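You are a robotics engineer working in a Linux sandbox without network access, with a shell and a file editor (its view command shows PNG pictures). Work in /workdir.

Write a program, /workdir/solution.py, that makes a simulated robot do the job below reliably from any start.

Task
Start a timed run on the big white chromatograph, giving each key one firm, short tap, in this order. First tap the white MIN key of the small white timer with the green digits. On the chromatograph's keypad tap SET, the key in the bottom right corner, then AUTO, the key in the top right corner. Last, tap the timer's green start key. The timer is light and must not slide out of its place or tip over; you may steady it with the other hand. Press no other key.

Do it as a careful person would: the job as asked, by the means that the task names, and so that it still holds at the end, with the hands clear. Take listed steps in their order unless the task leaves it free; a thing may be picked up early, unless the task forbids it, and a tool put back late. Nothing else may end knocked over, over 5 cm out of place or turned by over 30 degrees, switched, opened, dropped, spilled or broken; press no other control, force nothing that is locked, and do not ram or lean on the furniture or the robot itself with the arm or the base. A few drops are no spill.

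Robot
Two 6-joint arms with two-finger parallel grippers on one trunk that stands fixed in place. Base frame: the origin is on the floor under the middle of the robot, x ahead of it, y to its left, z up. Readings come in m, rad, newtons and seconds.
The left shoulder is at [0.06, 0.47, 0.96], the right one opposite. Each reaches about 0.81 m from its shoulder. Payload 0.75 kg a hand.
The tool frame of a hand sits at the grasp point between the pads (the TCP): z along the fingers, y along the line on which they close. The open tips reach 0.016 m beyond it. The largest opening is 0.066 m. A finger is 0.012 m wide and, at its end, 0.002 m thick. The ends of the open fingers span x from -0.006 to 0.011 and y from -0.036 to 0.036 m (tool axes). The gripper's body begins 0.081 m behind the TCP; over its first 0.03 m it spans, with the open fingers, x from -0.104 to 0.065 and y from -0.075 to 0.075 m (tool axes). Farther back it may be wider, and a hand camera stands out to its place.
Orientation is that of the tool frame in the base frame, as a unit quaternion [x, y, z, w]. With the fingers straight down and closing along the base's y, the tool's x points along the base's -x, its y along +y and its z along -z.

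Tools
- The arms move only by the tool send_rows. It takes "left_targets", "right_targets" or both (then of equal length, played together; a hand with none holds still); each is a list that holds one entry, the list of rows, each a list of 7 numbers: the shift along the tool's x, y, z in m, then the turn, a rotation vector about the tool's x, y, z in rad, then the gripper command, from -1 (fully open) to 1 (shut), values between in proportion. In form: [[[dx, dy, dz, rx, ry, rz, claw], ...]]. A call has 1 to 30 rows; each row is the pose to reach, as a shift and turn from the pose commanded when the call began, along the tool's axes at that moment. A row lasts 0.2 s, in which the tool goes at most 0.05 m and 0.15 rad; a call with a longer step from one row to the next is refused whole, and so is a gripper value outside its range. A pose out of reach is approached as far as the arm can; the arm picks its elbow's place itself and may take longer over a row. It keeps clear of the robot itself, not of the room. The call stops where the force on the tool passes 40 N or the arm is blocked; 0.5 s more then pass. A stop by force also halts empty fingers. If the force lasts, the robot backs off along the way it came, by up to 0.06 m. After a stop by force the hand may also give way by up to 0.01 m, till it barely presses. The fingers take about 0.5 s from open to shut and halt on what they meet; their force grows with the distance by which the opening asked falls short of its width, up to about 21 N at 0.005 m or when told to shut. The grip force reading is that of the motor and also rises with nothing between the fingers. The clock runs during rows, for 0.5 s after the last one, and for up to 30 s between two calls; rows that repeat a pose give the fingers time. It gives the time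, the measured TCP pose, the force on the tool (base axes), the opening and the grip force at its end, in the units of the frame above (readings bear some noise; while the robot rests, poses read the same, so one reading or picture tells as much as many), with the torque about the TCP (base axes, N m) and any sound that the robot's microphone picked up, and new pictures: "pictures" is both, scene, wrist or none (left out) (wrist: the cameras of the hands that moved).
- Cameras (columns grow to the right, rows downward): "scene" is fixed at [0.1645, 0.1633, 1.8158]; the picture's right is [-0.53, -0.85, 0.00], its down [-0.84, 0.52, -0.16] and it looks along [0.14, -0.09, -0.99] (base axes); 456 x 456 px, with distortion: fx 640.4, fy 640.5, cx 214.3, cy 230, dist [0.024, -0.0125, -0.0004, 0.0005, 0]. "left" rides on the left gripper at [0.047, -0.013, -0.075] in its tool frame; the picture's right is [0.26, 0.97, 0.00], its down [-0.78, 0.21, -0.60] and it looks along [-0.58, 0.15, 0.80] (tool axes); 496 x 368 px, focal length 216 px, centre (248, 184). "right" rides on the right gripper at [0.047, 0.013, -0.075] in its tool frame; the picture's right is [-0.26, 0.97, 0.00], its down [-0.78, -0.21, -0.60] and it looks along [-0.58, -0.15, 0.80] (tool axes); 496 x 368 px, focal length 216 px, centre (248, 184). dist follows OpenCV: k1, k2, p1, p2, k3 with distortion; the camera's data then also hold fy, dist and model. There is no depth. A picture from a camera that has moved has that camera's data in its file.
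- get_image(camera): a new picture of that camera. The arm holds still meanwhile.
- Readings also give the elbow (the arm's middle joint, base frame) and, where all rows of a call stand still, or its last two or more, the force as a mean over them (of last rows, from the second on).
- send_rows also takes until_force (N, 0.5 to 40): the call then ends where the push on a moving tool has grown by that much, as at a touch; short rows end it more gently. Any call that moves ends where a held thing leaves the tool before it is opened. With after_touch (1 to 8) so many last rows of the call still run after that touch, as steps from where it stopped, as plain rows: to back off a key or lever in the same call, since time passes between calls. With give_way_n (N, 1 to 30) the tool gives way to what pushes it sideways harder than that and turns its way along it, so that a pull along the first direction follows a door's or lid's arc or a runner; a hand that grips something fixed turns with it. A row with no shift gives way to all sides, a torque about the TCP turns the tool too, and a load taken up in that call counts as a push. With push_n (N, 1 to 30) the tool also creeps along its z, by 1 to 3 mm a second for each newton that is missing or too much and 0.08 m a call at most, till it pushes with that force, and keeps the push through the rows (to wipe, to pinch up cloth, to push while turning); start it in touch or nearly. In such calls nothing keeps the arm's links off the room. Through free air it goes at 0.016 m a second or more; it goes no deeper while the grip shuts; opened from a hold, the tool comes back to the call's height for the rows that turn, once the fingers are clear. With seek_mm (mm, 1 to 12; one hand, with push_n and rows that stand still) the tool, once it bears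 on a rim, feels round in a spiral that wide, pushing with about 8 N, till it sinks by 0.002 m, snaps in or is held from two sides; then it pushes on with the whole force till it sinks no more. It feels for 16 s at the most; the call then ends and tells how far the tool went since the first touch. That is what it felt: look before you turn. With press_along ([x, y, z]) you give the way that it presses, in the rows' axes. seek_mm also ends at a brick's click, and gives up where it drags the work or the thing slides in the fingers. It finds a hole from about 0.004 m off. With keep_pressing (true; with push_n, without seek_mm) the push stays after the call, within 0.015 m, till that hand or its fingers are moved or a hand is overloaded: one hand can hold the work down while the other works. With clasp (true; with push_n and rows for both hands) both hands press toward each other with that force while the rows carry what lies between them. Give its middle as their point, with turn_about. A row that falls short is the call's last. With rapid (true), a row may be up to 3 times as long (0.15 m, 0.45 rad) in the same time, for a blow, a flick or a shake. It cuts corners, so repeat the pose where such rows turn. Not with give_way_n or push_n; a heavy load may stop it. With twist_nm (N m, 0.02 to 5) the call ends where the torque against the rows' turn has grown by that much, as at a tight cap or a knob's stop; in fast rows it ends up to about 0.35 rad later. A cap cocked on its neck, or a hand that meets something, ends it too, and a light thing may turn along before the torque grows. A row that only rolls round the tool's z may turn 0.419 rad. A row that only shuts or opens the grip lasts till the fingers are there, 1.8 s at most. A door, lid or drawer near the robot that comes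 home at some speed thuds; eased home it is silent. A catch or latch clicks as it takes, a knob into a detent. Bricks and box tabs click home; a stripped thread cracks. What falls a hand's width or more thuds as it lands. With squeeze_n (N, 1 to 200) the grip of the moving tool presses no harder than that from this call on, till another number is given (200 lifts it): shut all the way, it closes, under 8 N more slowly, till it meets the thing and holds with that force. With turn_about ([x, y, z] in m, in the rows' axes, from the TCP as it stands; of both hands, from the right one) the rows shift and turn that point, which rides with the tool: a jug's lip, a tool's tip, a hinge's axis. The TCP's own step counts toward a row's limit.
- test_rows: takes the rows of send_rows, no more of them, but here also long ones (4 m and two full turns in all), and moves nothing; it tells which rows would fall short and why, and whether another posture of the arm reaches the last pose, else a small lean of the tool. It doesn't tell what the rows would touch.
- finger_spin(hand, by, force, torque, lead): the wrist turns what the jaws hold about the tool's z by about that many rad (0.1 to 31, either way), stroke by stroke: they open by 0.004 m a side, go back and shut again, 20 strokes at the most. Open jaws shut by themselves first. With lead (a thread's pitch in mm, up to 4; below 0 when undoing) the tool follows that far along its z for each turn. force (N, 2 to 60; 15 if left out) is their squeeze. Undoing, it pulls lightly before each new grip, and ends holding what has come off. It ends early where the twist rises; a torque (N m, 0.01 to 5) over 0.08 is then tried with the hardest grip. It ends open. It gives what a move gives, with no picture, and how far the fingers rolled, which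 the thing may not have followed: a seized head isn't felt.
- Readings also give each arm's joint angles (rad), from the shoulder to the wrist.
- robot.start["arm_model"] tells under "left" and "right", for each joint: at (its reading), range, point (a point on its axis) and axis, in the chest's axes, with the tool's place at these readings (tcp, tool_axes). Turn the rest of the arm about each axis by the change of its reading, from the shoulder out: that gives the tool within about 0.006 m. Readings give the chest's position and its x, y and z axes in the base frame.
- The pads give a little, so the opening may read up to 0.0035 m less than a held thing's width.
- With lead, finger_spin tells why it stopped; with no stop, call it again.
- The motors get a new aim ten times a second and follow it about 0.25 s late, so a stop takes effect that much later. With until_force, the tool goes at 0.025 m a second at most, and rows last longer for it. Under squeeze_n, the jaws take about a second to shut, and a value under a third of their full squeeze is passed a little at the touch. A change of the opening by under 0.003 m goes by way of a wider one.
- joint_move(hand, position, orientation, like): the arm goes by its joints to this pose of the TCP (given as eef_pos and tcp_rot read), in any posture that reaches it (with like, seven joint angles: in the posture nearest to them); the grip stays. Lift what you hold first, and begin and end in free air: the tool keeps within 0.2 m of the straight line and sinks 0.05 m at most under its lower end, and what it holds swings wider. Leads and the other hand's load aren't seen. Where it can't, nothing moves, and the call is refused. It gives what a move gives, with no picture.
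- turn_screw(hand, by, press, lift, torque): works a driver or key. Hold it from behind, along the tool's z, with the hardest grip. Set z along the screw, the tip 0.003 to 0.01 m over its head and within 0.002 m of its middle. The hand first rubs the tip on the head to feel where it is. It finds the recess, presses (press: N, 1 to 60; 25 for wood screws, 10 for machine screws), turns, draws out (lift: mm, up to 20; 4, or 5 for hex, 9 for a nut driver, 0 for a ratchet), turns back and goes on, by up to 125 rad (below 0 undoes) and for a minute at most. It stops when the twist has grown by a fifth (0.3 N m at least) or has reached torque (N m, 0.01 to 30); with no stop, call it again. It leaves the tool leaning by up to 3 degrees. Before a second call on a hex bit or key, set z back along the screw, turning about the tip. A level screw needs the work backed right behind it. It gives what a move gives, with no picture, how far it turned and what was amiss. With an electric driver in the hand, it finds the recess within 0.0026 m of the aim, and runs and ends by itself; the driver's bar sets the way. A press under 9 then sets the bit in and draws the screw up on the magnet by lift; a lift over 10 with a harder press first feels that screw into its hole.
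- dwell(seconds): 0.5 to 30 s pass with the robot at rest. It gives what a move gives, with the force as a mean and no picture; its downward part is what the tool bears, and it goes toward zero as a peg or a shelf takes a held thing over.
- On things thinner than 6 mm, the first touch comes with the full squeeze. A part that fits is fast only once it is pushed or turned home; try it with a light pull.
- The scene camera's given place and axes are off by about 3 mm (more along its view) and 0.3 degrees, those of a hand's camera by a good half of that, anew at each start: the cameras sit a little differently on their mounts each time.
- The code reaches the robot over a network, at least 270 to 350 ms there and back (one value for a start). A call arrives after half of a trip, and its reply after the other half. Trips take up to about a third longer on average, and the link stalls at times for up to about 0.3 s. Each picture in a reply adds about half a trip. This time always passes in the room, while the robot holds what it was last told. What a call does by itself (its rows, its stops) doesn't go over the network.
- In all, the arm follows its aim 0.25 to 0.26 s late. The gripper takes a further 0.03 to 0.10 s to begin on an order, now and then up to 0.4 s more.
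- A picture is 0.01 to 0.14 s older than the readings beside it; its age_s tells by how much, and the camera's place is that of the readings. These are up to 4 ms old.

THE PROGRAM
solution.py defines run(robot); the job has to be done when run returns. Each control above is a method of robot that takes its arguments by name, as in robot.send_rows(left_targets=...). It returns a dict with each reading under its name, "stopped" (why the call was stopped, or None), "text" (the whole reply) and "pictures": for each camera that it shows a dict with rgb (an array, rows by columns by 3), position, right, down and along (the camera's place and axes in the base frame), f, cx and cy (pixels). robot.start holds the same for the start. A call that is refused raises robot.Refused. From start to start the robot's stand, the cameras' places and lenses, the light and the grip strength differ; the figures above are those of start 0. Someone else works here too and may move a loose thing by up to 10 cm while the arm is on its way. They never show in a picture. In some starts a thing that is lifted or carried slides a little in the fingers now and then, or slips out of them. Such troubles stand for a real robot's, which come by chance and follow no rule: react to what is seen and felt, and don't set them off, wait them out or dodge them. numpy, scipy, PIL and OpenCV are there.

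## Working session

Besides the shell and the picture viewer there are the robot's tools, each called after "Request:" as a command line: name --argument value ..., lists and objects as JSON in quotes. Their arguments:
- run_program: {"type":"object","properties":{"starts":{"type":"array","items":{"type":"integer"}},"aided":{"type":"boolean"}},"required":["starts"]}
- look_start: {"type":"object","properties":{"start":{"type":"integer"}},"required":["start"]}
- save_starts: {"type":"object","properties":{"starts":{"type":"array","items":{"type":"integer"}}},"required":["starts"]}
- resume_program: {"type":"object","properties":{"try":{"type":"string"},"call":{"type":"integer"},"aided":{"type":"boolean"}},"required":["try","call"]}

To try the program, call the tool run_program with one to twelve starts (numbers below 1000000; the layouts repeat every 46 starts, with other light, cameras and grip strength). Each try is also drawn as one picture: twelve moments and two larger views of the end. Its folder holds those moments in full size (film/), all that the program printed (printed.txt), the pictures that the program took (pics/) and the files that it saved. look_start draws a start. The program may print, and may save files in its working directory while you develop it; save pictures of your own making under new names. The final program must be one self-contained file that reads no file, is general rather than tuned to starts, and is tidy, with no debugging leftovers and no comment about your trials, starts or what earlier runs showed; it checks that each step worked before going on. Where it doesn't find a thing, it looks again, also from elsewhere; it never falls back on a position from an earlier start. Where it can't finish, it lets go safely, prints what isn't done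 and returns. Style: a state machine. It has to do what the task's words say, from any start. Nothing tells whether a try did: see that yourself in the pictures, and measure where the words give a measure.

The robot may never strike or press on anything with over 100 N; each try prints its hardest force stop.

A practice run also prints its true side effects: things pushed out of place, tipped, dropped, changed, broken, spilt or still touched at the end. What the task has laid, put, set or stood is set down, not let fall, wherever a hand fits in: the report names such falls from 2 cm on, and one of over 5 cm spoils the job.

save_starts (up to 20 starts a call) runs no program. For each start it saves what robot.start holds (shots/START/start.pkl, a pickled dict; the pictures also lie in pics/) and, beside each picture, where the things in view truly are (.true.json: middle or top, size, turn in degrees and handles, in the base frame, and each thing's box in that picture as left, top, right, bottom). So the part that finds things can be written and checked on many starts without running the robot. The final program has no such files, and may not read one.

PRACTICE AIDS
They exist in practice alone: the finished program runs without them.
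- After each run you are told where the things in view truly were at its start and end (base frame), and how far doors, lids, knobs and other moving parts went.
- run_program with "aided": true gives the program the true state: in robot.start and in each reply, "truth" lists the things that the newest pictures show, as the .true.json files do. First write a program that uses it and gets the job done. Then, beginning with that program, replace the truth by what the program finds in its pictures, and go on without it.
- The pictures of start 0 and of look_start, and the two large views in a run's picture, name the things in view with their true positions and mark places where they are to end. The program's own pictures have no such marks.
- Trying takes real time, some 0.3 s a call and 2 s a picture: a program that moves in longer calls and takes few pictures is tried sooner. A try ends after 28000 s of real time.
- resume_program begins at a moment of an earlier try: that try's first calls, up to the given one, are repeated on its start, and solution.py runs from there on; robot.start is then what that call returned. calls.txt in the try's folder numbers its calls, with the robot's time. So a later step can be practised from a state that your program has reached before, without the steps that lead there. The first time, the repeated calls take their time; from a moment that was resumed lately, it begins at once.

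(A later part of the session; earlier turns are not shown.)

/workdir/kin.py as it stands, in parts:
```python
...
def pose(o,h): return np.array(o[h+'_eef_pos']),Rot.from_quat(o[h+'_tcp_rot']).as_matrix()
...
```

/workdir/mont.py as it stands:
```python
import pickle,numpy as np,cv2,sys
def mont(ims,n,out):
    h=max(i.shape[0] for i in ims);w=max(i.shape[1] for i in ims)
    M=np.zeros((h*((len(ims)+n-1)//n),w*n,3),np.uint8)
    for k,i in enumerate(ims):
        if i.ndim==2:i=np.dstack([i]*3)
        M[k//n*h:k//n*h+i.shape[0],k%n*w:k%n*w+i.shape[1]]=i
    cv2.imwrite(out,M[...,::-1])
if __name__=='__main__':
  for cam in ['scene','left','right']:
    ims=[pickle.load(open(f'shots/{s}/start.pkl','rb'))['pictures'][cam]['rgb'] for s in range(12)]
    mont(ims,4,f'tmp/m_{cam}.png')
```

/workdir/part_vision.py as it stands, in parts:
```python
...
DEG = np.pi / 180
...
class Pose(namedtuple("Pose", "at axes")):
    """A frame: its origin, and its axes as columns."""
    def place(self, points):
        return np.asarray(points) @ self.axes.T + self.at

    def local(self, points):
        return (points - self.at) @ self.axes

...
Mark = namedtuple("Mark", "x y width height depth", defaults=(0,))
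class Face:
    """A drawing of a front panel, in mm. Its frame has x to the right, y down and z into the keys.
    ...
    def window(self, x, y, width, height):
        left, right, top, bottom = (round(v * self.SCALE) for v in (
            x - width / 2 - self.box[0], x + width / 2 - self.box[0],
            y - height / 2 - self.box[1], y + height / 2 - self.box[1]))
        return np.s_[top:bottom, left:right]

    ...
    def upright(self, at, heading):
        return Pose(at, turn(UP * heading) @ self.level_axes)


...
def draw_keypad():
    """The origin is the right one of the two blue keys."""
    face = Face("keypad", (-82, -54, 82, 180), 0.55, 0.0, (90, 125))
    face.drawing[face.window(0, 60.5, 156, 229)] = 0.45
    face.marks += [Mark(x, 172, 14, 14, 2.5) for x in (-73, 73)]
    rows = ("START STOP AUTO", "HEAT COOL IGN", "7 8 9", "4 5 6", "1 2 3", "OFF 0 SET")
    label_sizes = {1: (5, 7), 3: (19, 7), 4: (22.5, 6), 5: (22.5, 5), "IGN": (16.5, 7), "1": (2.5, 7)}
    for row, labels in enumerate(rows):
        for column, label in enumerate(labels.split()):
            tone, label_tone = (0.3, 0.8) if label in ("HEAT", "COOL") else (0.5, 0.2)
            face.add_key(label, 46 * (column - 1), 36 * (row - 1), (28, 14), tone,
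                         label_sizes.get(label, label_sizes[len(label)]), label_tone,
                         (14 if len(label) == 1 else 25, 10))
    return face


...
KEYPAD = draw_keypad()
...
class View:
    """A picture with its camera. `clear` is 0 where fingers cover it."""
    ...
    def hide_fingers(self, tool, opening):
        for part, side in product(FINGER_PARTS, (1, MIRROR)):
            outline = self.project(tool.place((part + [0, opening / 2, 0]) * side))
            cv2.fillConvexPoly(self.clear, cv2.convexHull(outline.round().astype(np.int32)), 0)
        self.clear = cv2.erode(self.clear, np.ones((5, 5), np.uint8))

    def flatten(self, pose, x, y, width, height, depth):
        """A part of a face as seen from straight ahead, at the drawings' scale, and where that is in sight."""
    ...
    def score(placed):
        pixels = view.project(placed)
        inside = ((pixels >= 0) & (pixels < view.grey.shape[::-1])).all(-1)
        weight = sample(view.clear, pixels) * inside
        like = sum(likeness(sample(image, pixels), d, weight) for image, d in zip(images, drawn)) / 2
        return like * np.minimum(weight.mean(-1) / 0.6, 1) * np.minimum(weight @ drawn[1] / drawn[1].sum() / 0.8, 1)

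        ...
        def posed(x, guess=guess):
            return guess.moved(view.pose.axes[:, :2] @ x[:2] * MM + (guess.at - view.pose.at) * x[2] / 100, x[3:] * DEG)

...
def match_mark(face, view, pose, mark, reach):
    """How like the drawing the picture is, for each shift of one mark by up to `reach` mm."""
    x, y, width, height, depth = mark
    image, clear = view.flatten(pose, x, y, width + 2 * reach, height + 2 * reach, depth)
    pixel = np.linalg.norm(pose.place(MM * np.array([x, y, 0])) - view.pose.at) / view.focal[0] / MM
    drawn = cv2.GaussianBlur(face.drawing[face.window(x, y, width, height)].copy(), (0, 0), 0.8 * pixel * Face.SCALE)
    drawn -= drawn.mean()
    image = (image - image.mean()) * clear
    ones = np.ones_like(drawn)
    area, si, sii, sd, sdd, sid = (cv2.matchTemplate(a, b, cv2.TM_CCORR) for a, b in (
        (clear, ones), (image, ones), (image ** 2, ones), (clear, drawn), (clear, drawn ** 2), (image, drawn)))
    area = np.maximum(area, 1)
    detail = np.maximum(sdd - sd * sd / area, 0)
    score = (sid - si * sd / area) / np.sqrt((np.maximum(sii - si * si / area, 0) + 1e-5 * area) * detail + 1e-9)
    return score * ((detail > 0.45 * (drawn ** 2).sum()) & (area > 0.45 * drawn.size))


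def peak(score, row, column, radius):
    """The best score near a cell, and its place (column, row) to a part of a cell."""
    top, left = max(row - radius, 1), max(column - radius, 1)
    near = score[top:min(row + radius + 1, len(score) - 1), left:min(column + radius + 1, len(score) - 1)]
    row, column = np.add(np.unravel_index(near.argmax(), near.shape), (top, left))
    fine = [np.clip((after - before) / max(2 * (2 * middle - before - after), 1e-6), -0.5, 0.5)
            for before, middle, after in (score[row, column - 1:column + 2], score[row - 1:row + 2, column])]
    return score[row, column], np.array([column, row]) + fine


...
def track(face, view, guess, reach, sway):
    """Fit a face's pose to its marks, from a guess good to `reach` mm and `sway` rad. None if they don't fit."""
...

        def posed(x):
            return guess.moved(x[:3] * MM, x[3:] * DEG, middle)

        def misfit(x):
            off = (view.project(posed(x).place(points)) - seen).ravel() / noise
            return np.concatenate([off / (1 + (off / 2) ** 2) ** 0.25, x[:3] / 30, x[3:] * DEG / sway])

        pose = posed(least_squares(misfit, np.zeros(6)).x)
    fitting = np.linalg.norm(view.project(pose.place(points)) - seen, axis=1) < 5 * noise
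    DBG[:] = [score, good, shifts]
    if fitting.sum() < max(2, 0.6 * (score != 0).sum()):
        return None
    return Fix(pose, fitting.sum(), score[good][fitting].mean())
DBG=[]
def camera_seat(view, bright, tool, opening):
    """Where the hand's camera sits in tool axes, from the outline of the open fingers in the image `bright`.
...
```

```bash
cd /workdir && cat kin.py exp_common.py e3.py t1.py t2.py show.py
```

```text
import numpy as np,pickle,sys
from scipy.spatial.transform import Rotation as Rot
np.set_printoptions(precision=1,suppress=True,linewidth=220)
IDX=[0,1,3,4,5,6]
class Kin:
    def __init__(s,st,h):
        m=st['arm_model'][h];c=np.array(st['chest position']);A=np.array(st['chest axes']).T
        s.at=np.array(m['at'])[IDX];s.pt=np.array(m['point'])[IDX]@A.T+c;s.ax=np.array(m['axis'])[IDX]@A.T
        s.ax/=np.linalg.norm(s.ax,axis=1)[:,None]
        s.tcp=A@m['tcp']+c;s.R=Rot.from_matrix(A@np.array(m['tool_axes']).T).as_matrix()
    def fk(s,q):
        R=np.eye(3);t=np.zeros(3);P=[];A=[]
        for p,a,d in zip(s.pt,s.ax,q-s.at):
            P.append(R@p+t);A.append(R@a)
            r=Rot.from_rotvec(a*d).as_matrix()
            t=t+R@(p-r@p);R=R@r
        p=R@s.tcp+t;P=np.array(P);A=np.array(A)
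        return p,R@s.R,np.r_[np.cross(A,p-P).T,A.T]
    def ik(s,p,R,q):
        q=q.copy()
        for i in range(30):
            a,B,J=s.fk(q);e=np.r_[p-a,Rot.from_matrix(R@B.T).as_rotvec()]
            if np.abs(e).max()<1e-6:break
            d=np.linalg.solve(J.T@J+1e-6*np.eye(6),J.T@e);q+=d*min(1,0.3/np.abs(d).max())
        return q
def pose(o,h): return np.array(o[h+'_eef_pos']),Rot.from_quat(o[h+'_tcp_rot']).as_matrix()
if __name__=='__main__':
  L=pickle.load(open(sys.argv[1]+'/log.pkl','rb'))
  for h in ['right','left']:
    K=Kin(L[0][2],h);p,R=pose(L[0][2],h);q0=K.at
    for i,(n,k,o) in enumerate(L):
        if h+'_targets' not in k: continue
        r=np.array(k[h+'_targets'][0][-1]);p=p+R@r[:3];R=R@Rot.from_rotvec(r[3:6]).as_matrix()
        q=np.array(o[h+'_joint angles'])[IDX]
        if o['stopped']: p,R=pose(o,h)
        a,B,J=K.fk(q)
        qc=K.ik(p,R,q)
        tau=-J.T@np.r_[o[h+'_contact_force'],o[h+'_wrist_torque']]
        print(i,h[0],'fkerr',(a-pose(o,h)[0])*1000,'dq',((q-q0)*1000).round().astype(int),'lag',(qc-q)*1000,'tau',(tau*100).round().astype(int))
        q0=q
import numpy as np, pickle, time
from scipy.spatial.transform import Rotation as Rot
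np.set_printoptions(precision=4,suppress=True,linewidth=200)
def tool_rot(pitch,yaw=0,roll=0):
    p=np.radians(pitch)
    z=np.array([np.cos(p),0,-np.sin(p)]);y=np.array([0,1.,0]);x=np.cross(y,z)
    return Rot.from_euler('z',yaw,degrees=True).as_matrix()@np.c_[x,y,z]@Rot.from_euler('z',roll,degrees=True).as_matrix()
class X:
    def __init__(s,robot):
        s.r=robot;s.st=robot.start;s.log=[('start',{},robot.start)];s.grip={'left':-1,'right':-1};s.T={}
        s.upd(robot.start)
    def upd(s,o):
        t=o.get('truth')
        if t:
            if isinstance(t,dict): t=t.get('things',[])
            for x in t: s.T[x['name']]=x
    def call(s,name,**k):
        o=getattr(s.r,name)(**k);s.log.append((name,k,o));s.upd(o)
        if 'left_eef_pos' in o or 'right_eef_pos' in o: s.st={**s.st,**o}
        return o
    def pose(s,h):
        return np.array(s.st[h+'_eef_pos']),Rot.from_quat(s.st[h+'_tcp_rot']).as_matrix()
    def rows(s,h,p,R,step=0.03):
        p0,R0=s.pose(h)
        d=R0.T@(p-p0);w=Rot.from_matrix(R0.T@R).as_rotvec()
        n=int(max(1,np.ceil(np.linalg.norm(d)/step),np.ceil(np.linalg.norm(w)/0.12)))
        return [[*map(float,d*(i+1)/n),*map(float,w*(i+1)/n),s.grip[h]] for i in range(n)]
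    def go(s,h,p,R,pictures='none',step=0.03,hold=1):
        r=s.rows(h,np.array(p),R,step);r+=[r[-1]]*hold
        o=s.call('send_rows',**{h+'_targets':[r]},pictures=pictures)
        q,Q=s.pose(h)
        print(len(s.log)-1,h,'t',o['time'],'err',(q-p)*1000,np.degrees(Rot.from_matrix(Q@R.T).as_rotvec()),'F',o[h+'_contact_force'],'q',o[h+'_joint angles'],o['stopped'])
        return o
    def save(s):
        pickle.dump(s.log,open('log.pkl','wb'))
TIP=np.array([-0.002,0,0.016])
class Y(X):
    def __init__(s,r):
        super().__init__(r);s.cmd={h:X.pose(s,h) for h in ('left','right')}
    def rows(s,h,p,R,step=0.03):
        p0,R0=s.cmd[h];s.cmd[h]=(p,R)
        d=R0.T@(p-p0);w=Rot.from_matrix(R0.T@R).as_rotvec()
        n=int(max(2,np.ceil(np.linalg.norm(d)/step),np.ceil(np.linalg.norm(w)/0.12)))
        return [[*map(float,d*(i+1)/n),*map(float,w*(i+1)/n),s.grip[h]] for i in range(n)]
def run(robot):
    x=Y(robot)
    try:
        S=np.array(x.T['auto key on the white chromatograph']['handles'][0])
        M=np.array(x.T['timer min key']['handles'][0])
        R=tool_rot(55,15);d=tool_rot(60,10)[:,2]
        x.go('right',M+[0,-0.03,0]-d*0.16-R@TIP,R,'wrist')
        for n in ('timer min key','timer start key'):
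            x.grip['right']=-1
            for s in (0.07,0.04,0.022):
                x.go('right',np.array(x.T[n]['handles'][0])-d*s-R@TIP,R,'wrist',hold=2)
                x.grip['right']=1
        x.go('right',M+[-0.12,-0.1,0.2],R)
        R=tool_rot(22,-12);d=tool_rot(10,-12)[:,2]
        p,Q=x.pose('left')
        x.go('left',[0.27,p[1],p[2]],Q)
        x.go('left',S+[-0.13,0.06,-0.02],R,'wrist')
        x.grip['left']=1
        for n,K in (('set',S-[0,0,0.18]),('auto',S)):
            for s in (0.075,0.04,0.02,0.075):
                x.go('left',K-d*s-R@TIP,R,'wrist')
    finally: x.save()
import pickle,time,sys
from part_vision import *
import part_vision as pv
from kin import pose
np.set_printoptions(precision=1,suppress=True,linewidth=200)
acc={}
for s in [0,2,3,5,7,8,9,10]:
    L=pickle.load(open(f'runs/007_start{s}/log.pkl','rb'));T={t['name']:t for t in L[0][2]['truth']}
    for h,face,name,ids in (('right',TIMER,'timer start key',range(1,8)),('left',KEYPAD,'cool key on the white chromatograph',range(10,19))):
        o=L[0][2];v=View(o['pictures'][h]);tool=Pose(*pose(o,h))
        seat=camera_seat(v,v.rgb.max(2),tool,.066);A=tool.axes.T@v.pose.axes;nom=tool.local(v.pose.at)
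        true=face.upright(np.array(T[name]['handles'][0]),0);g=true
        for i in ids:
            o=L[i][2];v=View(o['pictures'][h]);R=v.pose.axes@A.T;tool=Pose(v.pose.at-R@nom,R)
            v=View(o['pictures'][h],Pose(tool.place(seat),v.pose.axes));v.hide_fingers(tool,o[h+'_opening'])
            t=time.time();f=track(face,v,g,40 if i==ids[0] else 20,(5 if i==ids[0] else 1)*DEG)
            if not f: print(s,i,'FAIL',pv.DBG[0]);continue
            g=f.pose;tip=tool.place([0,0,.016])
            sc,good,sh=pv.DBG
            for k,d in zip(np.nonzero(good)[0],sh): acc.setdefault((face.name,int(k)),[]).append([*d[:2]*1000,sc[k]])
            if s in(2,9): print(s,i,f.marks,(sc!=0).sum(),'%.2f'%f.score,'true-read',(true.place(g.local(tip))-tip)*1000,turn_vector(true.axes@g.axes.T)/DEG,'vs eef',(tool.at-pose(o,h)[0])*1000)
np.set_printoptions(precision=2)
for k in sorted(acc): print(k,len(acc[k]),np.mean(acc[k],0),np.std(acc[k],0))
import pickle,time,os,json,glob
from part_vision import *
import part_vision as pv
from kin import pose
np.set_printoptions(precision=2,suppress=True,linewidth=200)
res={}
def one(tag,s,o,h,face,true,sh):
    v=View(o['pictures'][h])
    if h!='scene': v.hide_fingers(Pose(*pose(o,h)),o[h+'_opening'])
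    t=time.time();p=spot(face,v,np.array([.06,sh,.96]))
    res.setdefault(tag,[]).append((s,pv.DBG[0],np.nan if p is None else np.linalg.norm(p.at-true)*1000,np.nan if p is None else abs(np.degrees(np.arctan2(p.axes[0,0],-p.axes[1,0]))),time.time()-t))
for s in sorted(map(int,os.listdir('shots'))):
    T={t['name']:t for f in glob.glob(f'shots/{s}/pics/*.true.json') for t in json.load(open(f))['things']}
    o=pickle.load(open(f'shots/{s}/start.pkl','rb'))
    tk=T['timer start key']['handles'][0];kk=np.add(T['auto key on the white chromatograph']['handles'][0],[0,.046,-.036])
    one('t-scene',s,o,'scene',TIMER,tk,-.47);one('t-right',s,o,'right',TIMER,tk,-.47);one('k-scene',s,o,'scene',KEYPAD,kk,.47);one('k-left',s,o,'left',KEYPAD,kk,.47)
    if os.path.exists(f'runs/007_start{s}'):
        L=pickle.load(open(f'runs/007_start{s}/log.pkl','rb'))
        one('t-near',s,L[1][2],'right',TIMER,tk,-.47);one('t-near',s,L[2][2],'right',TIMER,tk,-.47);one('k-near',s,L[10][2],'left',KEYPAD,kk,.47);one('k-near',s,L[15][2],'left',KEYPAD,kk,.47)
for k,r in res.items():
    r=np.array(r);ok=~np.isnan(r[:,2])
    print(k,ok.sum(),len(r),'score',np.percentile(r[ok,1],[0,10,50]),'err',np.percentile(r[ok,2],[50,90,100]),'head',np.percentile(r[ok,3],[50,90,100]),'t',r[:,4].max().round(2),'bad',r[r[:,2]>60][:,:3].round(2).tolist(), 'miss',r[~ok,0].astype(int)[:14])
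import sys,pickle,cv2,numpy as np
from mont import mont
L=pickle.load(open(sys.argv[1]+'/log.pkl','rb'))
cams=sys.argv[2].split(',');sc=float(sys.argv[3]) if len(sys.argv)>3 else 1
ids=eval(sys.argv[4]) if len(sys.argv)>4 else range(len(L))
ims=[]
for i in ids:
    for c,p in (L[i][2].get('pictures') or {}).items():
        if c in cams:
            im=p['rgb'] if c=='scene' else p['rgb'][::-1,::-1]
            im=cv2.resize(np.ascontiguousarray(im),None,fx=sc,fy=sc,interpolation=cv2.INTER_CUBIC if sc>1 else cv2.INTER_AREA)
            cv2.putText(im,f'{i} {c}',(5,20),0,0.7,(255,255,0),2);ims.append(im)
mont(ims,max(1,int(2000/(496*sc))),'tmp/show.png')
```

```bash
cd /workdir && nproc && python3 show.py runs/007_start2 right,left 0.66 && cat start0/pics/000_right.json | head -50 && python3 -c "
import pickle
L=pickle.load(open('runs/007_start2/log.pkl','rb'))
print(L[0][2].keys());print(L[3][2].keys());print(L[3][2]['text'][:1200]); print(L[0][2]['arm_model']['right'])"
```

```text
2
{"position": [0.2386, -0.0415, 1.1968], "right": [0.2563, 0.9665, -0.0123], "down": [0.7798, -0.1993, 0.5935], "along": [0.5712, -0.1618, -0.8047], "f": 216.4, "cx": 248.0, "cy": 184.0, "age_s": 0.112}dict_keys(['stopped', 'text', 'time', 'left_eef_pos', 'left_tcp_rot', 'left_contact_force', 'left_wrist_torque', 'left_opening', 'left_grasp_force', 'left_joint angles', 'left_elbow', 'right_eef_pos', 'right_tcp_rot', 'right_contact_force', 'right_wrist_torque', 'right_opening', 'right_grasp_force', 'right_joint angles', 'right_elbow', 'chest position', 'chest axes', 'truth', 'pictures', 'arm_model'])
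dict_keys(['stopped', 'text', 'time', 'left_eef_pos', 'left_tcp_rot', 'left_contact_force', 'left_mean force', 'left_wrist_torque', 'left_opening', 'left_grasp_force', 'left_joint angles', 'left_elbow', 'right_eef_pos', 'right_tcp_rot', 'right_contact_force', 'right_mean force', 'right_wrist_torque', 'right_opening', 'right_grasp_force', 'right_joint angles', 'right_elbow', "right joints allow a turn about the tool's z of", 'chest position', 'chest axes', 'truth', 'pictures'])
time: 6.7
left_eef_pos: [0.2814, 0.2153, 1.1233]
left_tcp_rot: [0.001, 1.0, 0.004, -0.003]
left_contact_force: [1.1, -0.6, 3.1]
left_mean force: [1.87, -1.09, 2.69]
left_wrist_torque: [0.15, 0.23, 0.0]
left_opening: 0.066
left_grasp_force: 0.1
left_joint angles: [0.855, -0.047, 0.0, 1.415, 0.0, 1.782, 0.853]
left_elbow: [0.09, 0.436, 1.2621]
right_eef_pos: [0.467, -0.0563, 0.7902]
right_tcp_rot: [-0.122, 0.946, 0.039, 0.298]
right_contact_force: [-10.0, -12.0, 6.2]
right_mean force: [-10.08, -11.93, 5.36]
right_wrist_torque: [-0.24, 0.13, -0.32]
right_opening: 0.0
right_grasp_force: 24.8
right_joint angles: [0.915, 0.754, 0.0, 1.48, -0.761, 0.532, 1.253]
right_elbow: [0.2121, -0.2729, 1.138]
right joints allow a turn about the tool's z of: [1.745, -4.189]
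chest position: [0.0002, 0.0, 0.9601]
chest axes: [[1.0, 0.0, 0.0], [0.0, 1.0, 0.0], [0.0, 0.0, 1.0]]
{'at': [1.07617, 0.57282, 0.0, 0.51016, 0.00035, 2.07345, 1.07355], 'range': [[-3.05433, 3.05433], [-1.81514, 1.22173], [0.0, 0.0], [0.03491, 3.10669], [-3.05433, 3.05433], [-1.8326, 2.19911], [-3.05433, 3.05433]], 'point': [[0.06, -0.47, -0.0481], [0.06, -0.47, 0.0], [0.06, -0.47, 0.0], [0.161, -0.2828, 0.2198], [0.2448, -0.1273, 0.3136], [0.2868, -0.0496, 0.3604], [0.286, -0.0509, 0.2557]], 'axis': [[0.0, 0.0, 1.0], [-0.8801, 0.4748, 0.0], [0.0, 0.0, 0.0], [-0.8801, 0.4748, 0.0], [0.4194, 0.7775, 0.4687], [-0.8802, 0.4746, 0.0002], [-0.0072, -0.0129, -0.9999]], 'slides': [False, False, False, False, False, False, False], 'tcp': [0.2854, -0.0522, 0.1607], 'tool_axes': [[-1.0, -0.0019, 0.0065], [-0.002, 0.9999, -0.0129], [-0.0064, -0.0129, -0.9999]]}
```

View /workdir/tmp/show.png

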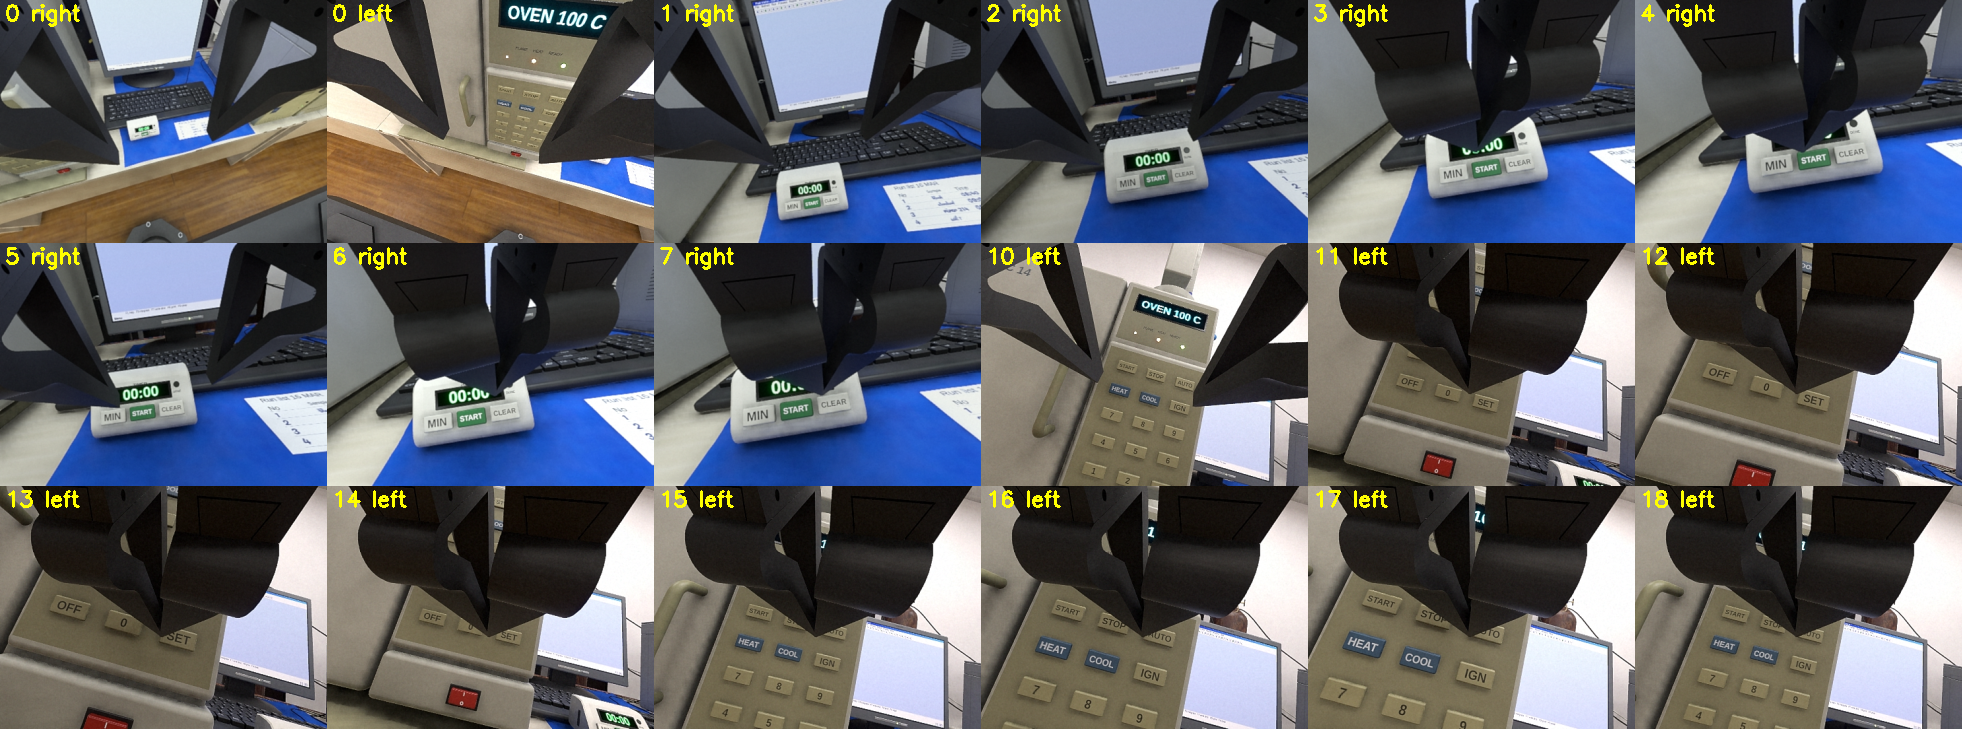

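```bash
cd /workdir && cat > t3.py <<'E'
import pickle,time,sys
from part_vision import *
import part_vision as pv
from kin import pose
from mont import mont
np.set_printoptions(precision=2,suppress=True,linewidth=200)
corner=KEYPAD.marks[:2];KEYPAD.marks=KEYPAD.marks[2:]
ims=[]
for s in [0,2,3,5,7,8,9,10]:
    L=pickle.load(open(f'runs/007_start{s}/log.pkl','rb'));T={t['name']:t for t in L[0][2]['truth']}
    h='left';face=KEYPAD
    o=L[0][2];v=View(o['pictures'][h]);tool=Pose(*pose(o,h))
    seat=camera_seat(v,v.rgb.max(2),tool,.066);A=tool.axes.T@v.pose.axes;nom=tool.local(v.pose.at)
    true=face.upright(np.array(T['cool key on the white chromatograph']['handles'][0]),0);g=true
    for i in range(10,15):
        o=L[i][2];v=View(o['pictures'][h]);R=v.pose.axes@A.T;tool=Pose(v.pose.at-R@nom,R)
        v=View(o['pictures'][h],Pose(tool.place(seat),v.pose.axes));v.hide_fingers(tool,o[h+'_opening'])
        f=track(face,v,g,40 if i==10 else 20,(5 if i==10 else .3)*DEG)
        g=f.pose
        if i>10:
            out=[]
            for m in corner:
                sc=match_mark(face,v,g,m,4);p=peak(sc,16,16,15);out+=[p[0],*(p[1]/4-4)]
            print(s,i,np.array(out))
        if s in (2,3,9) and i in (11,12,13):
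            im,c=v.flatten(g,0,170,180,140,0)
            im=np.clip(im*400,0,255).astype(np.uint8);im=cv2.cvtColor(im,cv2.COLOR_GRAY2RGB);ims.append(im)
mont(ims,3,'tmp/show.png')
E
python3 t3.py
```

```text
0 11 [ 0.93 -1.88  0.41  0.95  0.09  0.49]
0 12 [ 0.95 -2.66  0.68  0.97  0.53  0.51]
0 13 [ 0.   -3.75 -3.75  0.97  0.47  0.38]
0 14 [ 0.93 -2.42  0.63  0.94  0.5   0.54]
2 11 [ 0.87 -1.88  0.83  0.91  1.62  1.12]
2 12 [ 0.9  -1.99  0.7   0.93  1.54  1.27]
2 13 [ 0.86 -1.89  0.66  0.93  1.52  1.23]
2 14 [ 0.87 -2.07  0.63  0.89  1.34  1.03]
3 11 [ 0.91 -1.64  0.91  0.95  1.92  1.33]
3 12 [ 0.95 -1.96  0.64  0.97  1.98  1.51]
3 13 [ 0.93 -1.78  0.65  0.96  1.95  1.66]
3 14 [ 0.92 -1.93  0.58  0.93  1.68  1.33]
5 11 [ 0.94 -1.17  0.72  0.96  1.89  1.14]
5 12 [ 0.97 -1.7   0.59  0.98  1.97  1.47]
5 13 [ 0.96 -1.45  0.34  0.98  1.5   1.35]
5 14 [ 0.96 -1.77  0.34  0.96  1.33  1.11]
7 11 [ 0.91 -1.6   0.13  0.95  0.05  0.46]
7 12 [ 0.93 -1.99  0.5   0.96  0.43  0.59]
7 13 [ 0.   -3.75 -3.75  0.96  0.53  0.53]
7 14 [ 0.93 -1.88  0.37  0.95  0.25  0.54]
8 11 [ 0.91 -1.82  0.23  0.91 -0.09  0.27]
8 12 [0.91 3.12 0.54 0.94 0.31 0.18]
8 13 [ 0.   -3.75 -3.75  0.96  0.3   0.24]
8 14 [ 0.94 -2.05  0.2   0.94  0.29  0.25]
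9 11 [ 0.93 -1.25  0.91  0.92  2.28  1.2 ]
9 12 [ 0.94 -1.5   0.37  0.95  1.6   1.18]Traceback (most recent call last):
  File "/workdir/t3.py", line 19, in <module>
    g=f.pose
      ^^^^^^
AttributeError: 'NoneType' object has no attribute 'pose'
```

View /workdir/tmp/show.png

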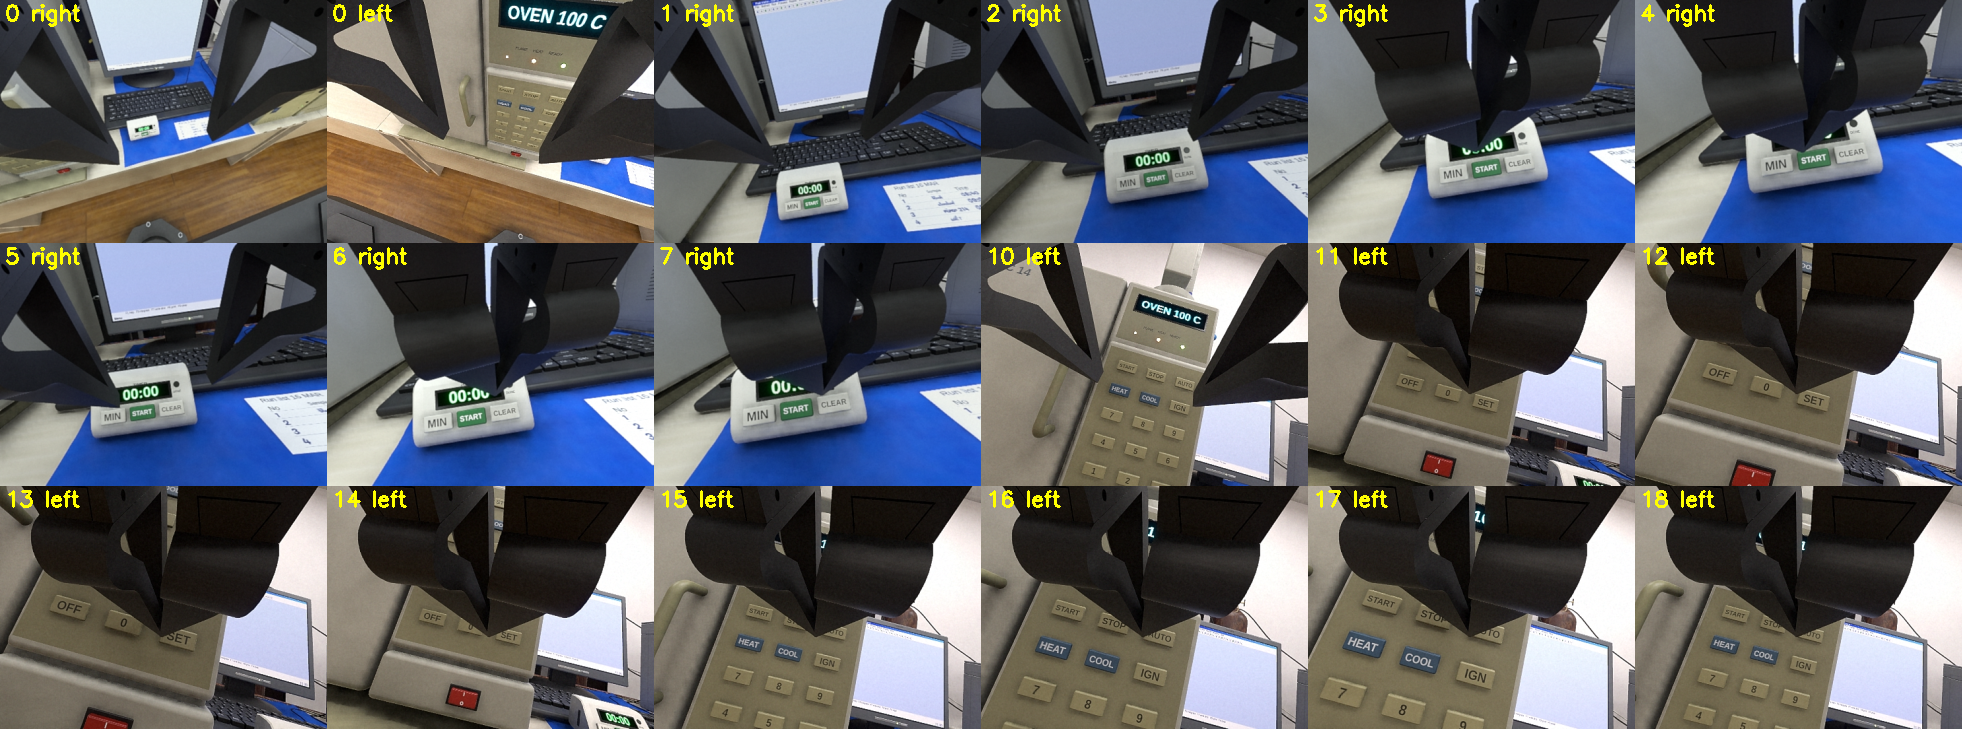

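```bash
cd /workdir && python3 - <<'E'
import re
s=open('part_vision.py').read()
s=s.replace('Face("keypad", (-82, -54, 82, 180)','Face("keypad", (-84, -54, 84, 182)').replace('face.window(0, 60.5, 156, 229)','face.window(0, 61, 160, 230)').replace('Mark(x, 172, 14, 14, 2.5) for x in (-73, 73)','Mark(x, 173, 14, 14, 2.5) for x in (-75, 75)')
open('part_vision.py','w').write(s)
E
python3 t1.py
```

```text
2 1 6 6 0.93 true-read [ -5.3 -20.4 -14.8] [ 0.9 -4.6 -4.5] vs eef [-0.   0.2  0.3]
2 2 6 6 0.92 true-read [  4.6 -19.4  -6. ] [ 0.8 -4.2 -4.7] vs eef [-0.1  0.2  0.2]
2 3 6 6 0.91 true-read [  7.5 -19.1  -3.6] [ 0.7 -4.  -4.9] vs eef [-0.2  0.1 -0. ]
2 4 5 5 0.89 true-read [  8.9 -18.6  -2.2] [ 0.4 -4.2 -5.1] vs eef [ 0.   0.3 -0. ]
2 5 5 5 0.92 true-read [  7.9 -18.8  -5.7] [ 0.2 -4.3 -5.2] vs eef [-0.1 -0.   0.3]
2 6 4 4 0.88 true-read [  8.  -18.8  -3.2] [ 0.3 -4.5 -5.6] vs eef [ 0.   0.1 -0. ]
2 7 3 4 0.83 true-read [  9.9 -18.7  -2.2] [-0.  -4.5 -5.7] vs eef [-0.2  0.2  0.3]
2 10 14 14 0.77 true-read [ 2.2  7.5 -2.9] [-1.2  1.8  1.7] vs eef [-0.4 -0.1 -1.2]
2 11 5 5 0.85 true-read [ 2.2 10.5  0.6] [-1.   1.9  1.9] vs eef [-0.2 -0.1 -1.2]
2 12 5 5 0.86 true-read [ 2.2  9.9 -0.1] [-1.1  1.9  2. ] vs eef [-0.3 -0.1 -1.1]
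2 13 5 5 0.86 true-read [ 2.3  9.6 -0.4] [-1.2  2.   2.2] vs eef [-0.1 -0.  -1.3]
2 14 4 5 0.85 true-read [ 2.2 10.8  1.2] [-1.   2.4  1.8] vs eef [-0.4 -0.1 -1.1]
2 15 9 9 0.81 true-read [ 2.1  6.6 -2.9] [-1.3  1.7  1.6] vs eef [-0.3 -0.1 -1.3]
2 16 9 9 0.82 true-read [ 2.   7.1 -2.9] [-1.5  1.6  1.3] vs eef [-0.4 -0.2 -1.1]
2 17 8 8 0.83 true-read [ 2.   6.8 -2.4] [-1.6  1.6  1.3] vs eef [-0.2  0.1 -1.4]
2 18 10 11 0.81 true-read [ 1.8  6.6 -3.2] [-1.3  1.6  1.6] vs eef [-0.1 -0.1 -1.2]
8 12 FAIL [0.9 0.9 0.  0.  0.  0.  0.  0.  0.  0.  0.  0.  0.  0.  0.  0.  0.  0.9 0.9 0.9]
9 1 6 6 0.81 true-read [ -7.5 -13.3 -16.2] [ 1.8 -3.  -3.2] vs eef [0.  0.1 0.3]
9 2 5 6 0.83 true-read [  1.2 -14.2  -9.5] [ 1.8 -2.6 -3.4] vs eef [0.  0.  0.2]
9 3 3 3 0.72 true-read [  3.2 -14.5  -7.7] [ 1.7 -2.6 -3.7] vs eef [-0.2  0.2  0.5]
9 4 2 2 0.75 true-read [  4.5 -14.5  -6.3] [ 1.6 -2.6 -3.6] vs eef [-0.2  0.1  0.1]
9 5 4 5 0.86 true-read [  0.3 -16.8  -7. ] [ 1.8 -2.9 -1.2] vs eef [-0.3  0.2  0. ]
9 6 4 4 0.78 true-read [  4.7 -15.9  -7.5] [ 2.7 -3.3 -2.7] vs eef [0.  0.3 0.2]
9 7 2 3 0.74 true-read [  8.2 -14.4  -7.2] [ 2.2 -3.3 -2.4] vs eef [-0.3 -0.1  0.3]
9 10 15 15 0.82 true-read [-8.1  5.9 -7.4] [-0.9  3.   0.9] vs eef [-0.1  0.3 -1.1]
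9 11 5 5 0.89 true-read [-5.1 15.6 -4.4] [-0.2  3.2  2.1] vs eef [-0.6 -0.  -0.9]
9 12 4 5 0.89 true-read [-5.4 16.3 -4.5] [-0.4  4.1  1.5] vs eef [ 0.1  0.3 -1.1]
9 13 3 3 0.91 true-read [-5.3 15.6 -5.2] [-0.4  4.1  1.7] vs eef [-0.3  0.  -0.9]
9 14 3 4 0.90 true-read [-5.5 16.2 -2.8] [-0.1  4.1  1.8] vs eef [-0.2  0.1 -0.9]
9 15 10 10 0.84 true-read [-7.8  3.9 -6.9] [-1.3  2.7  0.7] vs eef [-0.1  0.2 -1.1]
9 16 9 9 0.85 true-read [-7.6  4.5 -6.6] [-1.5  2.6  0.6] vs eef [-0.1  0.4 -1. ]
9 17 7 8 0.84 true-read [-6.   4.6 -5.9] [-1.7  3.7  1.2] vs eef [-0.1  0.4 -0.8]
9 18 10 11 0.84 true-read [-7.5  3.5 -6.8] [-1.3  2.7  0.7] vs eef [-0.3  0.2 -0.8]
('keypad', 0) 28 [-0.03 -0.04  0.93] [0.04 0.05 0.03]
('keypad', 1) 31 [-0.09  0.07  0.95] [0.07 0.06 0.02]
('keypad', 2) 37 [-0.09  0.11  0.88] [0.06 0.1  0.07]
('keypad', 3) 23 [0.07 0.04 0.89] [0.07 0.07 0.05]
('keypad', 4) 23 [-0.08 -0.02  0.9 ] [0.06 0.19 0.08]
('keypad', 5) 40 [ 0.1  -0.05  0.89] [0.32 0.28 0.06]
('keypad', 6) 40 [ 0.12 -0.07  0.93] [0.2  0.29 0.05]
('keypad', 7) 39 [ 0.13 -0.04  0.91] [0.04 0.05 0.04]
('keypad', 8) 39 [-0.23 -0.04  0.9 ] [0.26 0.15 0.06]
('keypad', 9) 38 [-0.06  0.01  0.89] [0.15 0.19 0.07]
('keypad', 10) 34 [-0.02 -0.07  0.9 ] [0.34 0.15 0.06]
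('keypad', 11) 21 [0.19 0.03 0.86] [0.12 0.15 0.05]
('keypad', 12) 16 [-0.12  0.    0.86] [0.06 0.13 0.07]
('keypad', 13) 12 [ 0.03 -0.06  0.88] [0.06 0.29 0.07]
('keypad', 14) 10 [-0.5   0.02  0.81] [0.18 0.33 0.08]
('keypad', 15) 4 [-0.03 -0.11  0.84] [0.01 0.03 0.08]
('keypad', 16) 2 [-0.06  0.06  0.85] [0.   0.02 0.09]
('keypad', 17) 31 [0.1  0.15 0.87] [0.09 0.05 0.04]
('keypad', 18) 23 [-0.11 -0.09  0.92] [0.1  0.07 0.03]
('keypad', 19) 28 [ 0.32 -0.14  0.9 ] [0.17 0.05 0.04]
('timer', 0) 33 [0.04 0.27 0.96] [0.2  0.56 0.05]
('timer', 1) 45 [0.07 0.11 0.96] [0.15 0.22 0.03]
('timer', 2) 43 [0.07 0.01 0.97] [0.07 0.1  0.02]
('timer', 3) 54 [-0.06 -0.07  0.79] [0.07 0.09 0.07]
('timer', 4) 54 [0.02 0.07 0.84] [0.16 0.15 0.07]
('timer', 5) 55 [-0.11 -0.15  0.81] [0.16 0.15 0.08]
```

```bash
cd /workdir && cat > t4.py <<'E'
import pickle,cv2,numpy as np
from mont import mont
ims=[]
for s,i,h in ((8,12,'left'),(9,17,'left'),(9,5,'right'),(9,7,'right')):
    L=pickle.load(open(f'runs/007_start{s}/log.pkl','rb'))
    ims.append(cv2.resize(np.ascontiguousarray(L[i][2]['pictures'][h]['rgb'][::-1,::-1]),None,fx=1.6,fy=1.6,interpolation=cv2.INTER_CUBIC))
mont(ims,2,'tmp/show.png')
E
python3 t4.py
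```

```text
(no output)
```

View /workdir/tmp/show.png

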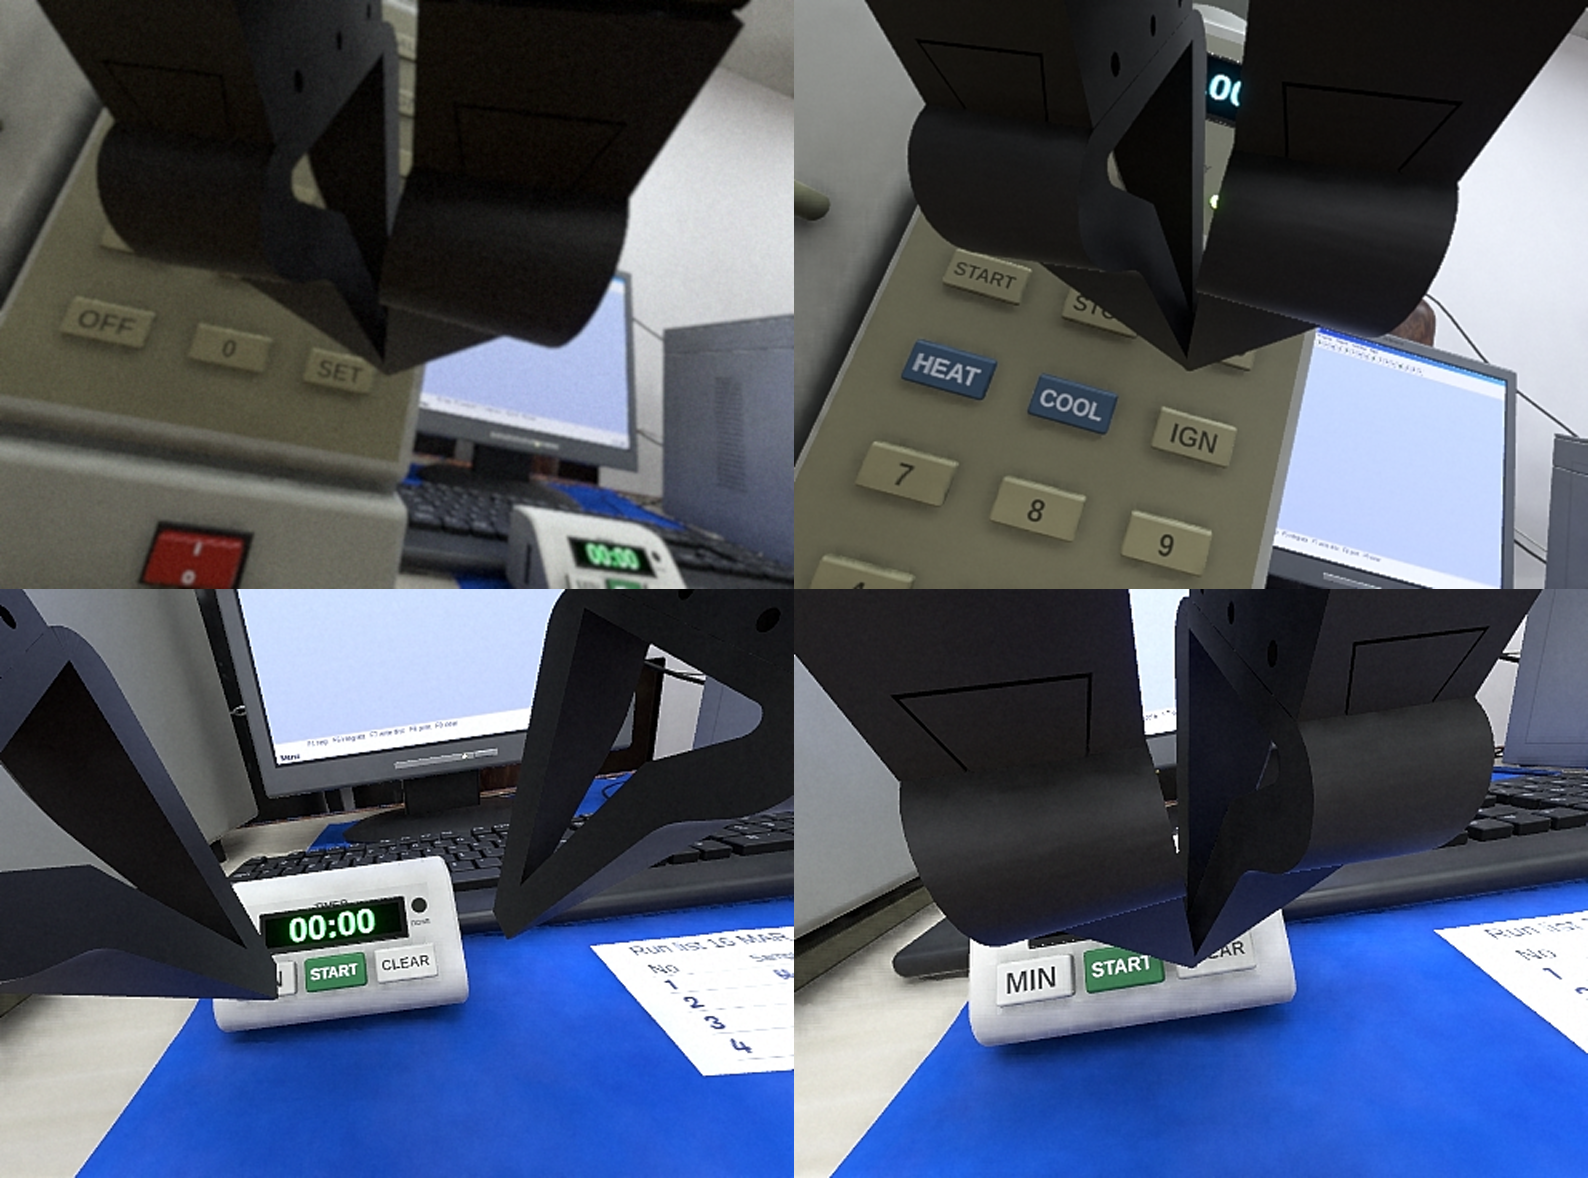

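```bash
cd /workdir && python3 - <<'E'
s=open('part_vision.py').read()
old=s[s.index("    area = np.maximum(area, 1)"):s.index("def peak(")]
new='''    area = np.maximum(area, 1)
    spread = (np.maximum(sii - si * si / area, 0) + 1e-5 * area) * np.maximum(sdd - sd * sd / area, 0)
    in_sight = [cv2.matchTemplate(clear, part, cv2.TM_CCORR) > 0.45 * part.sum()
                for part in (ones, *np.square(np.gradient(drawn)))]
    return (sid - si * sd / area) / np.sqrt(spread + 1e-9) * np.all(in_sight, axis=0)


'''
s=s.replace(old,new)
s=s.replace("        pose = posed(least_squares(misfit, np.zeros(6)).x)\n","        pose = posed(least_squares(misfit, np.zeros(6)).x)\n        if DBG2: print(reach,np.nonzero(good)[0],(shifts[:,:2]*1000).T,score[good],pose.at*1000) #DBG\n")
s=s.replace("DBG=[]","DBG=[];DBG2=[]")
open('part_vision.py','w').write(s)
E
sed 's/t=time.time();f=/pv.DBG2[:]=[1] if (s,i) in ((9,17),(9,5),(9,12)) else [];f=/; s/\[0,2,3,5,7,8,9,10\]/[9]/' t1.py > tmp/t1b.py; PYTHONPATH=. python3 tmp/t1b.py | grep -v "^('"
```

```text
Traceback (most recent call last):
  File "/workdir/tmp/t1b.py", line 2, in <module>
    from part_vision import *
  File "/workdir/part_vision.py", line 10, in <module>
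    import cv2
ModuleNotFoundError: No module named 'cv2'
```

```bash
cd /workdir && cp tmp/t1b.py t1b.py; python3 t1b.py | grep -v "^('"
```

```text
9 1 6 6 0.81 true-read [ -7.5 -13.3 -16.2] [ 1.8 -3.  -3.2] vs eef [0.  0.1 0.3]
9 2 5 6 0.83 true-read [  1.2 -14.2  -9.5] [ 1.8 -2.6 -3.4] vs eef [0.  0.  0.2]
9 3 3 3 0.72 true-read [  3.2 -14.5  -7.7] [ 1.7 -2.6 -3.7] vs eef [-0.2  0.2  0.5]
9 4 2 2 0.75 true-read [  4.5 -14.5  -6.3] [ 1.6 -2.6 -3.6] vs eef [-0.2  0.1  0.1]
20 [0 1 2 4 5] [[ 1.6 -1.  -1.2 -1.9 -1.8]
 [ 0.9  1.3  1.1  1.4  1.1]] [0.8 1.  1.  0.7 0.7] [495.8 -13.5 743.4]
4 [0 1 2 4 5] [[ 1.4  0.3  0.  -0.9 -0.2]
 [-0.1  0.  -0.3  0.7 -0. ]] [0.8 1.  1.  0.7 0.7] [496.1 -13.4 743.3]
2 [0 1 2 4 5] [[ 1.4  0.3 -0.  -0.9 -0.1]
 [ 0.1  0.  -0.3  0.9  0. ]] [0.8 1.  1.  0.7 0.7] [496.1 -13.4 743.3]
9 5 3 5 0.87 true-read [  0.6 -16.8  -7.2] [ 1.9 -2.9 -1.3] vs eef [-0.3  0.2  0. ]
9 6 4 4 0.78 true-read [  4.7 -15.9  -7.5] [ 2.7 -3.4 -2.7] vs eef [0.  0.3 0.2]
9 7 2 3 0.73 true-read [  8.2 -14.4  -7.2] [ 2.2 -3.4 -2.4] vs eef [-0.3 -0.1  0.3]
9 10 15 15 0.82 true-read [-8.1  5.9 -7.4] [-0.9  3.   0.9] vs eef [-0.1  0.3 -1.1]
9 11 5 5 0.89 true-read [-5.1 15.6 -4.4] [-0.2  3.2  2.1] vs eef [-0.6 -0.  -0.9]
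20 [ 0  1 17] [[-1.6 -1.9 -1.4]
 [ 0.8  1.1  1.1]] [0.9 0.9 0.8] [428.7 216.4 988.6]
4 [ 0  1 17] [[-0.1  0.   0. ]
 [-0.1 -0.   0.1]] [0.9 1.  0.8] [428.7 216.4 988.6]
2 [ 0  1 17] [[-0.1  0.   0. ]
 [-0.1 -0.   0.1]] [0.9 1.  0.8] [428.7 216.4 988.6]
9 12 3 5 0.91 true-read [-5.7 15.4 -5.3] [-0.3  3.1  2. ] vs eef [ 0.1  0.3 -1.1]
9 13 3 3 0.91 true-read [-5.4 15.1 -5.8] [-0.4  3.1  2.1] vs eef [-0.3  0.  -0.9]
9 14 3 3 0.90 true-read [-5.8 15.5 -4.3] [-0.1  3.   2.1] vs eef [-0.2  0.1 -0.9]
9 15 10 10 0.84 true-read [-7.9  3.9 -7.1] [-1.3  2.6  0.8] vs eef [-0.1  0.2 -1.1]
9 16 9 9 0.85 true-read [-7.7  4.7 -6.5] [-1.5  2.7  0.5] vs eef [-0.1  0.4 -1. ]
20 [ 2  5  6  7  8  9 10 11] [[-0.1  0.   0.2  0.5 -0.4 -0.1  0.2  0.4]
 [ 0.7  0.8  0.9  1.   1.   1.2  1.3 -1.4]] [0.8 0.8 0.9 0.9 0.9 0.9 0.9 0.6] [438.7 229.7 989.8]
4 [ 2  5  6  7  8  9 10 11] [[ 0.2 -0.1  0.1  0.1 -0.8 -0.2 -0.1 -0.6]
 [ 0.   0.  -0.1 -0.3  0.4  0.3  0.  -1.1]] [0.8 0.8 0.9 0.9 0.9 0.9 0.9 0.6] [438.7 229.7 989.8]
2 [ 2  5  6  7  8  9 10 11] [[ 0.1 -0.   0.1  0.1 -0.8 -0.2 -0.  -0.1]
 [ 0.1  0.  -0.1 -0.2  0.4  0.3 -0.  -1.4]] [0.8 0.8 0.9 0.9 0.9 0.9 0.9 0.6] [438.7 229.7 989.8]
9 17 6 8 0.85 true-read [-5.7  4.5 -5.7] [-1.6  4.   1.3] vs eef [-0.1  0.4 -0.8]
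9 18 10 11 0.84 true-read [-7.4  3.5 -6.8] [-1.3  2.7  0.7] vs eef [-0.3  0.2 -0.8]
```

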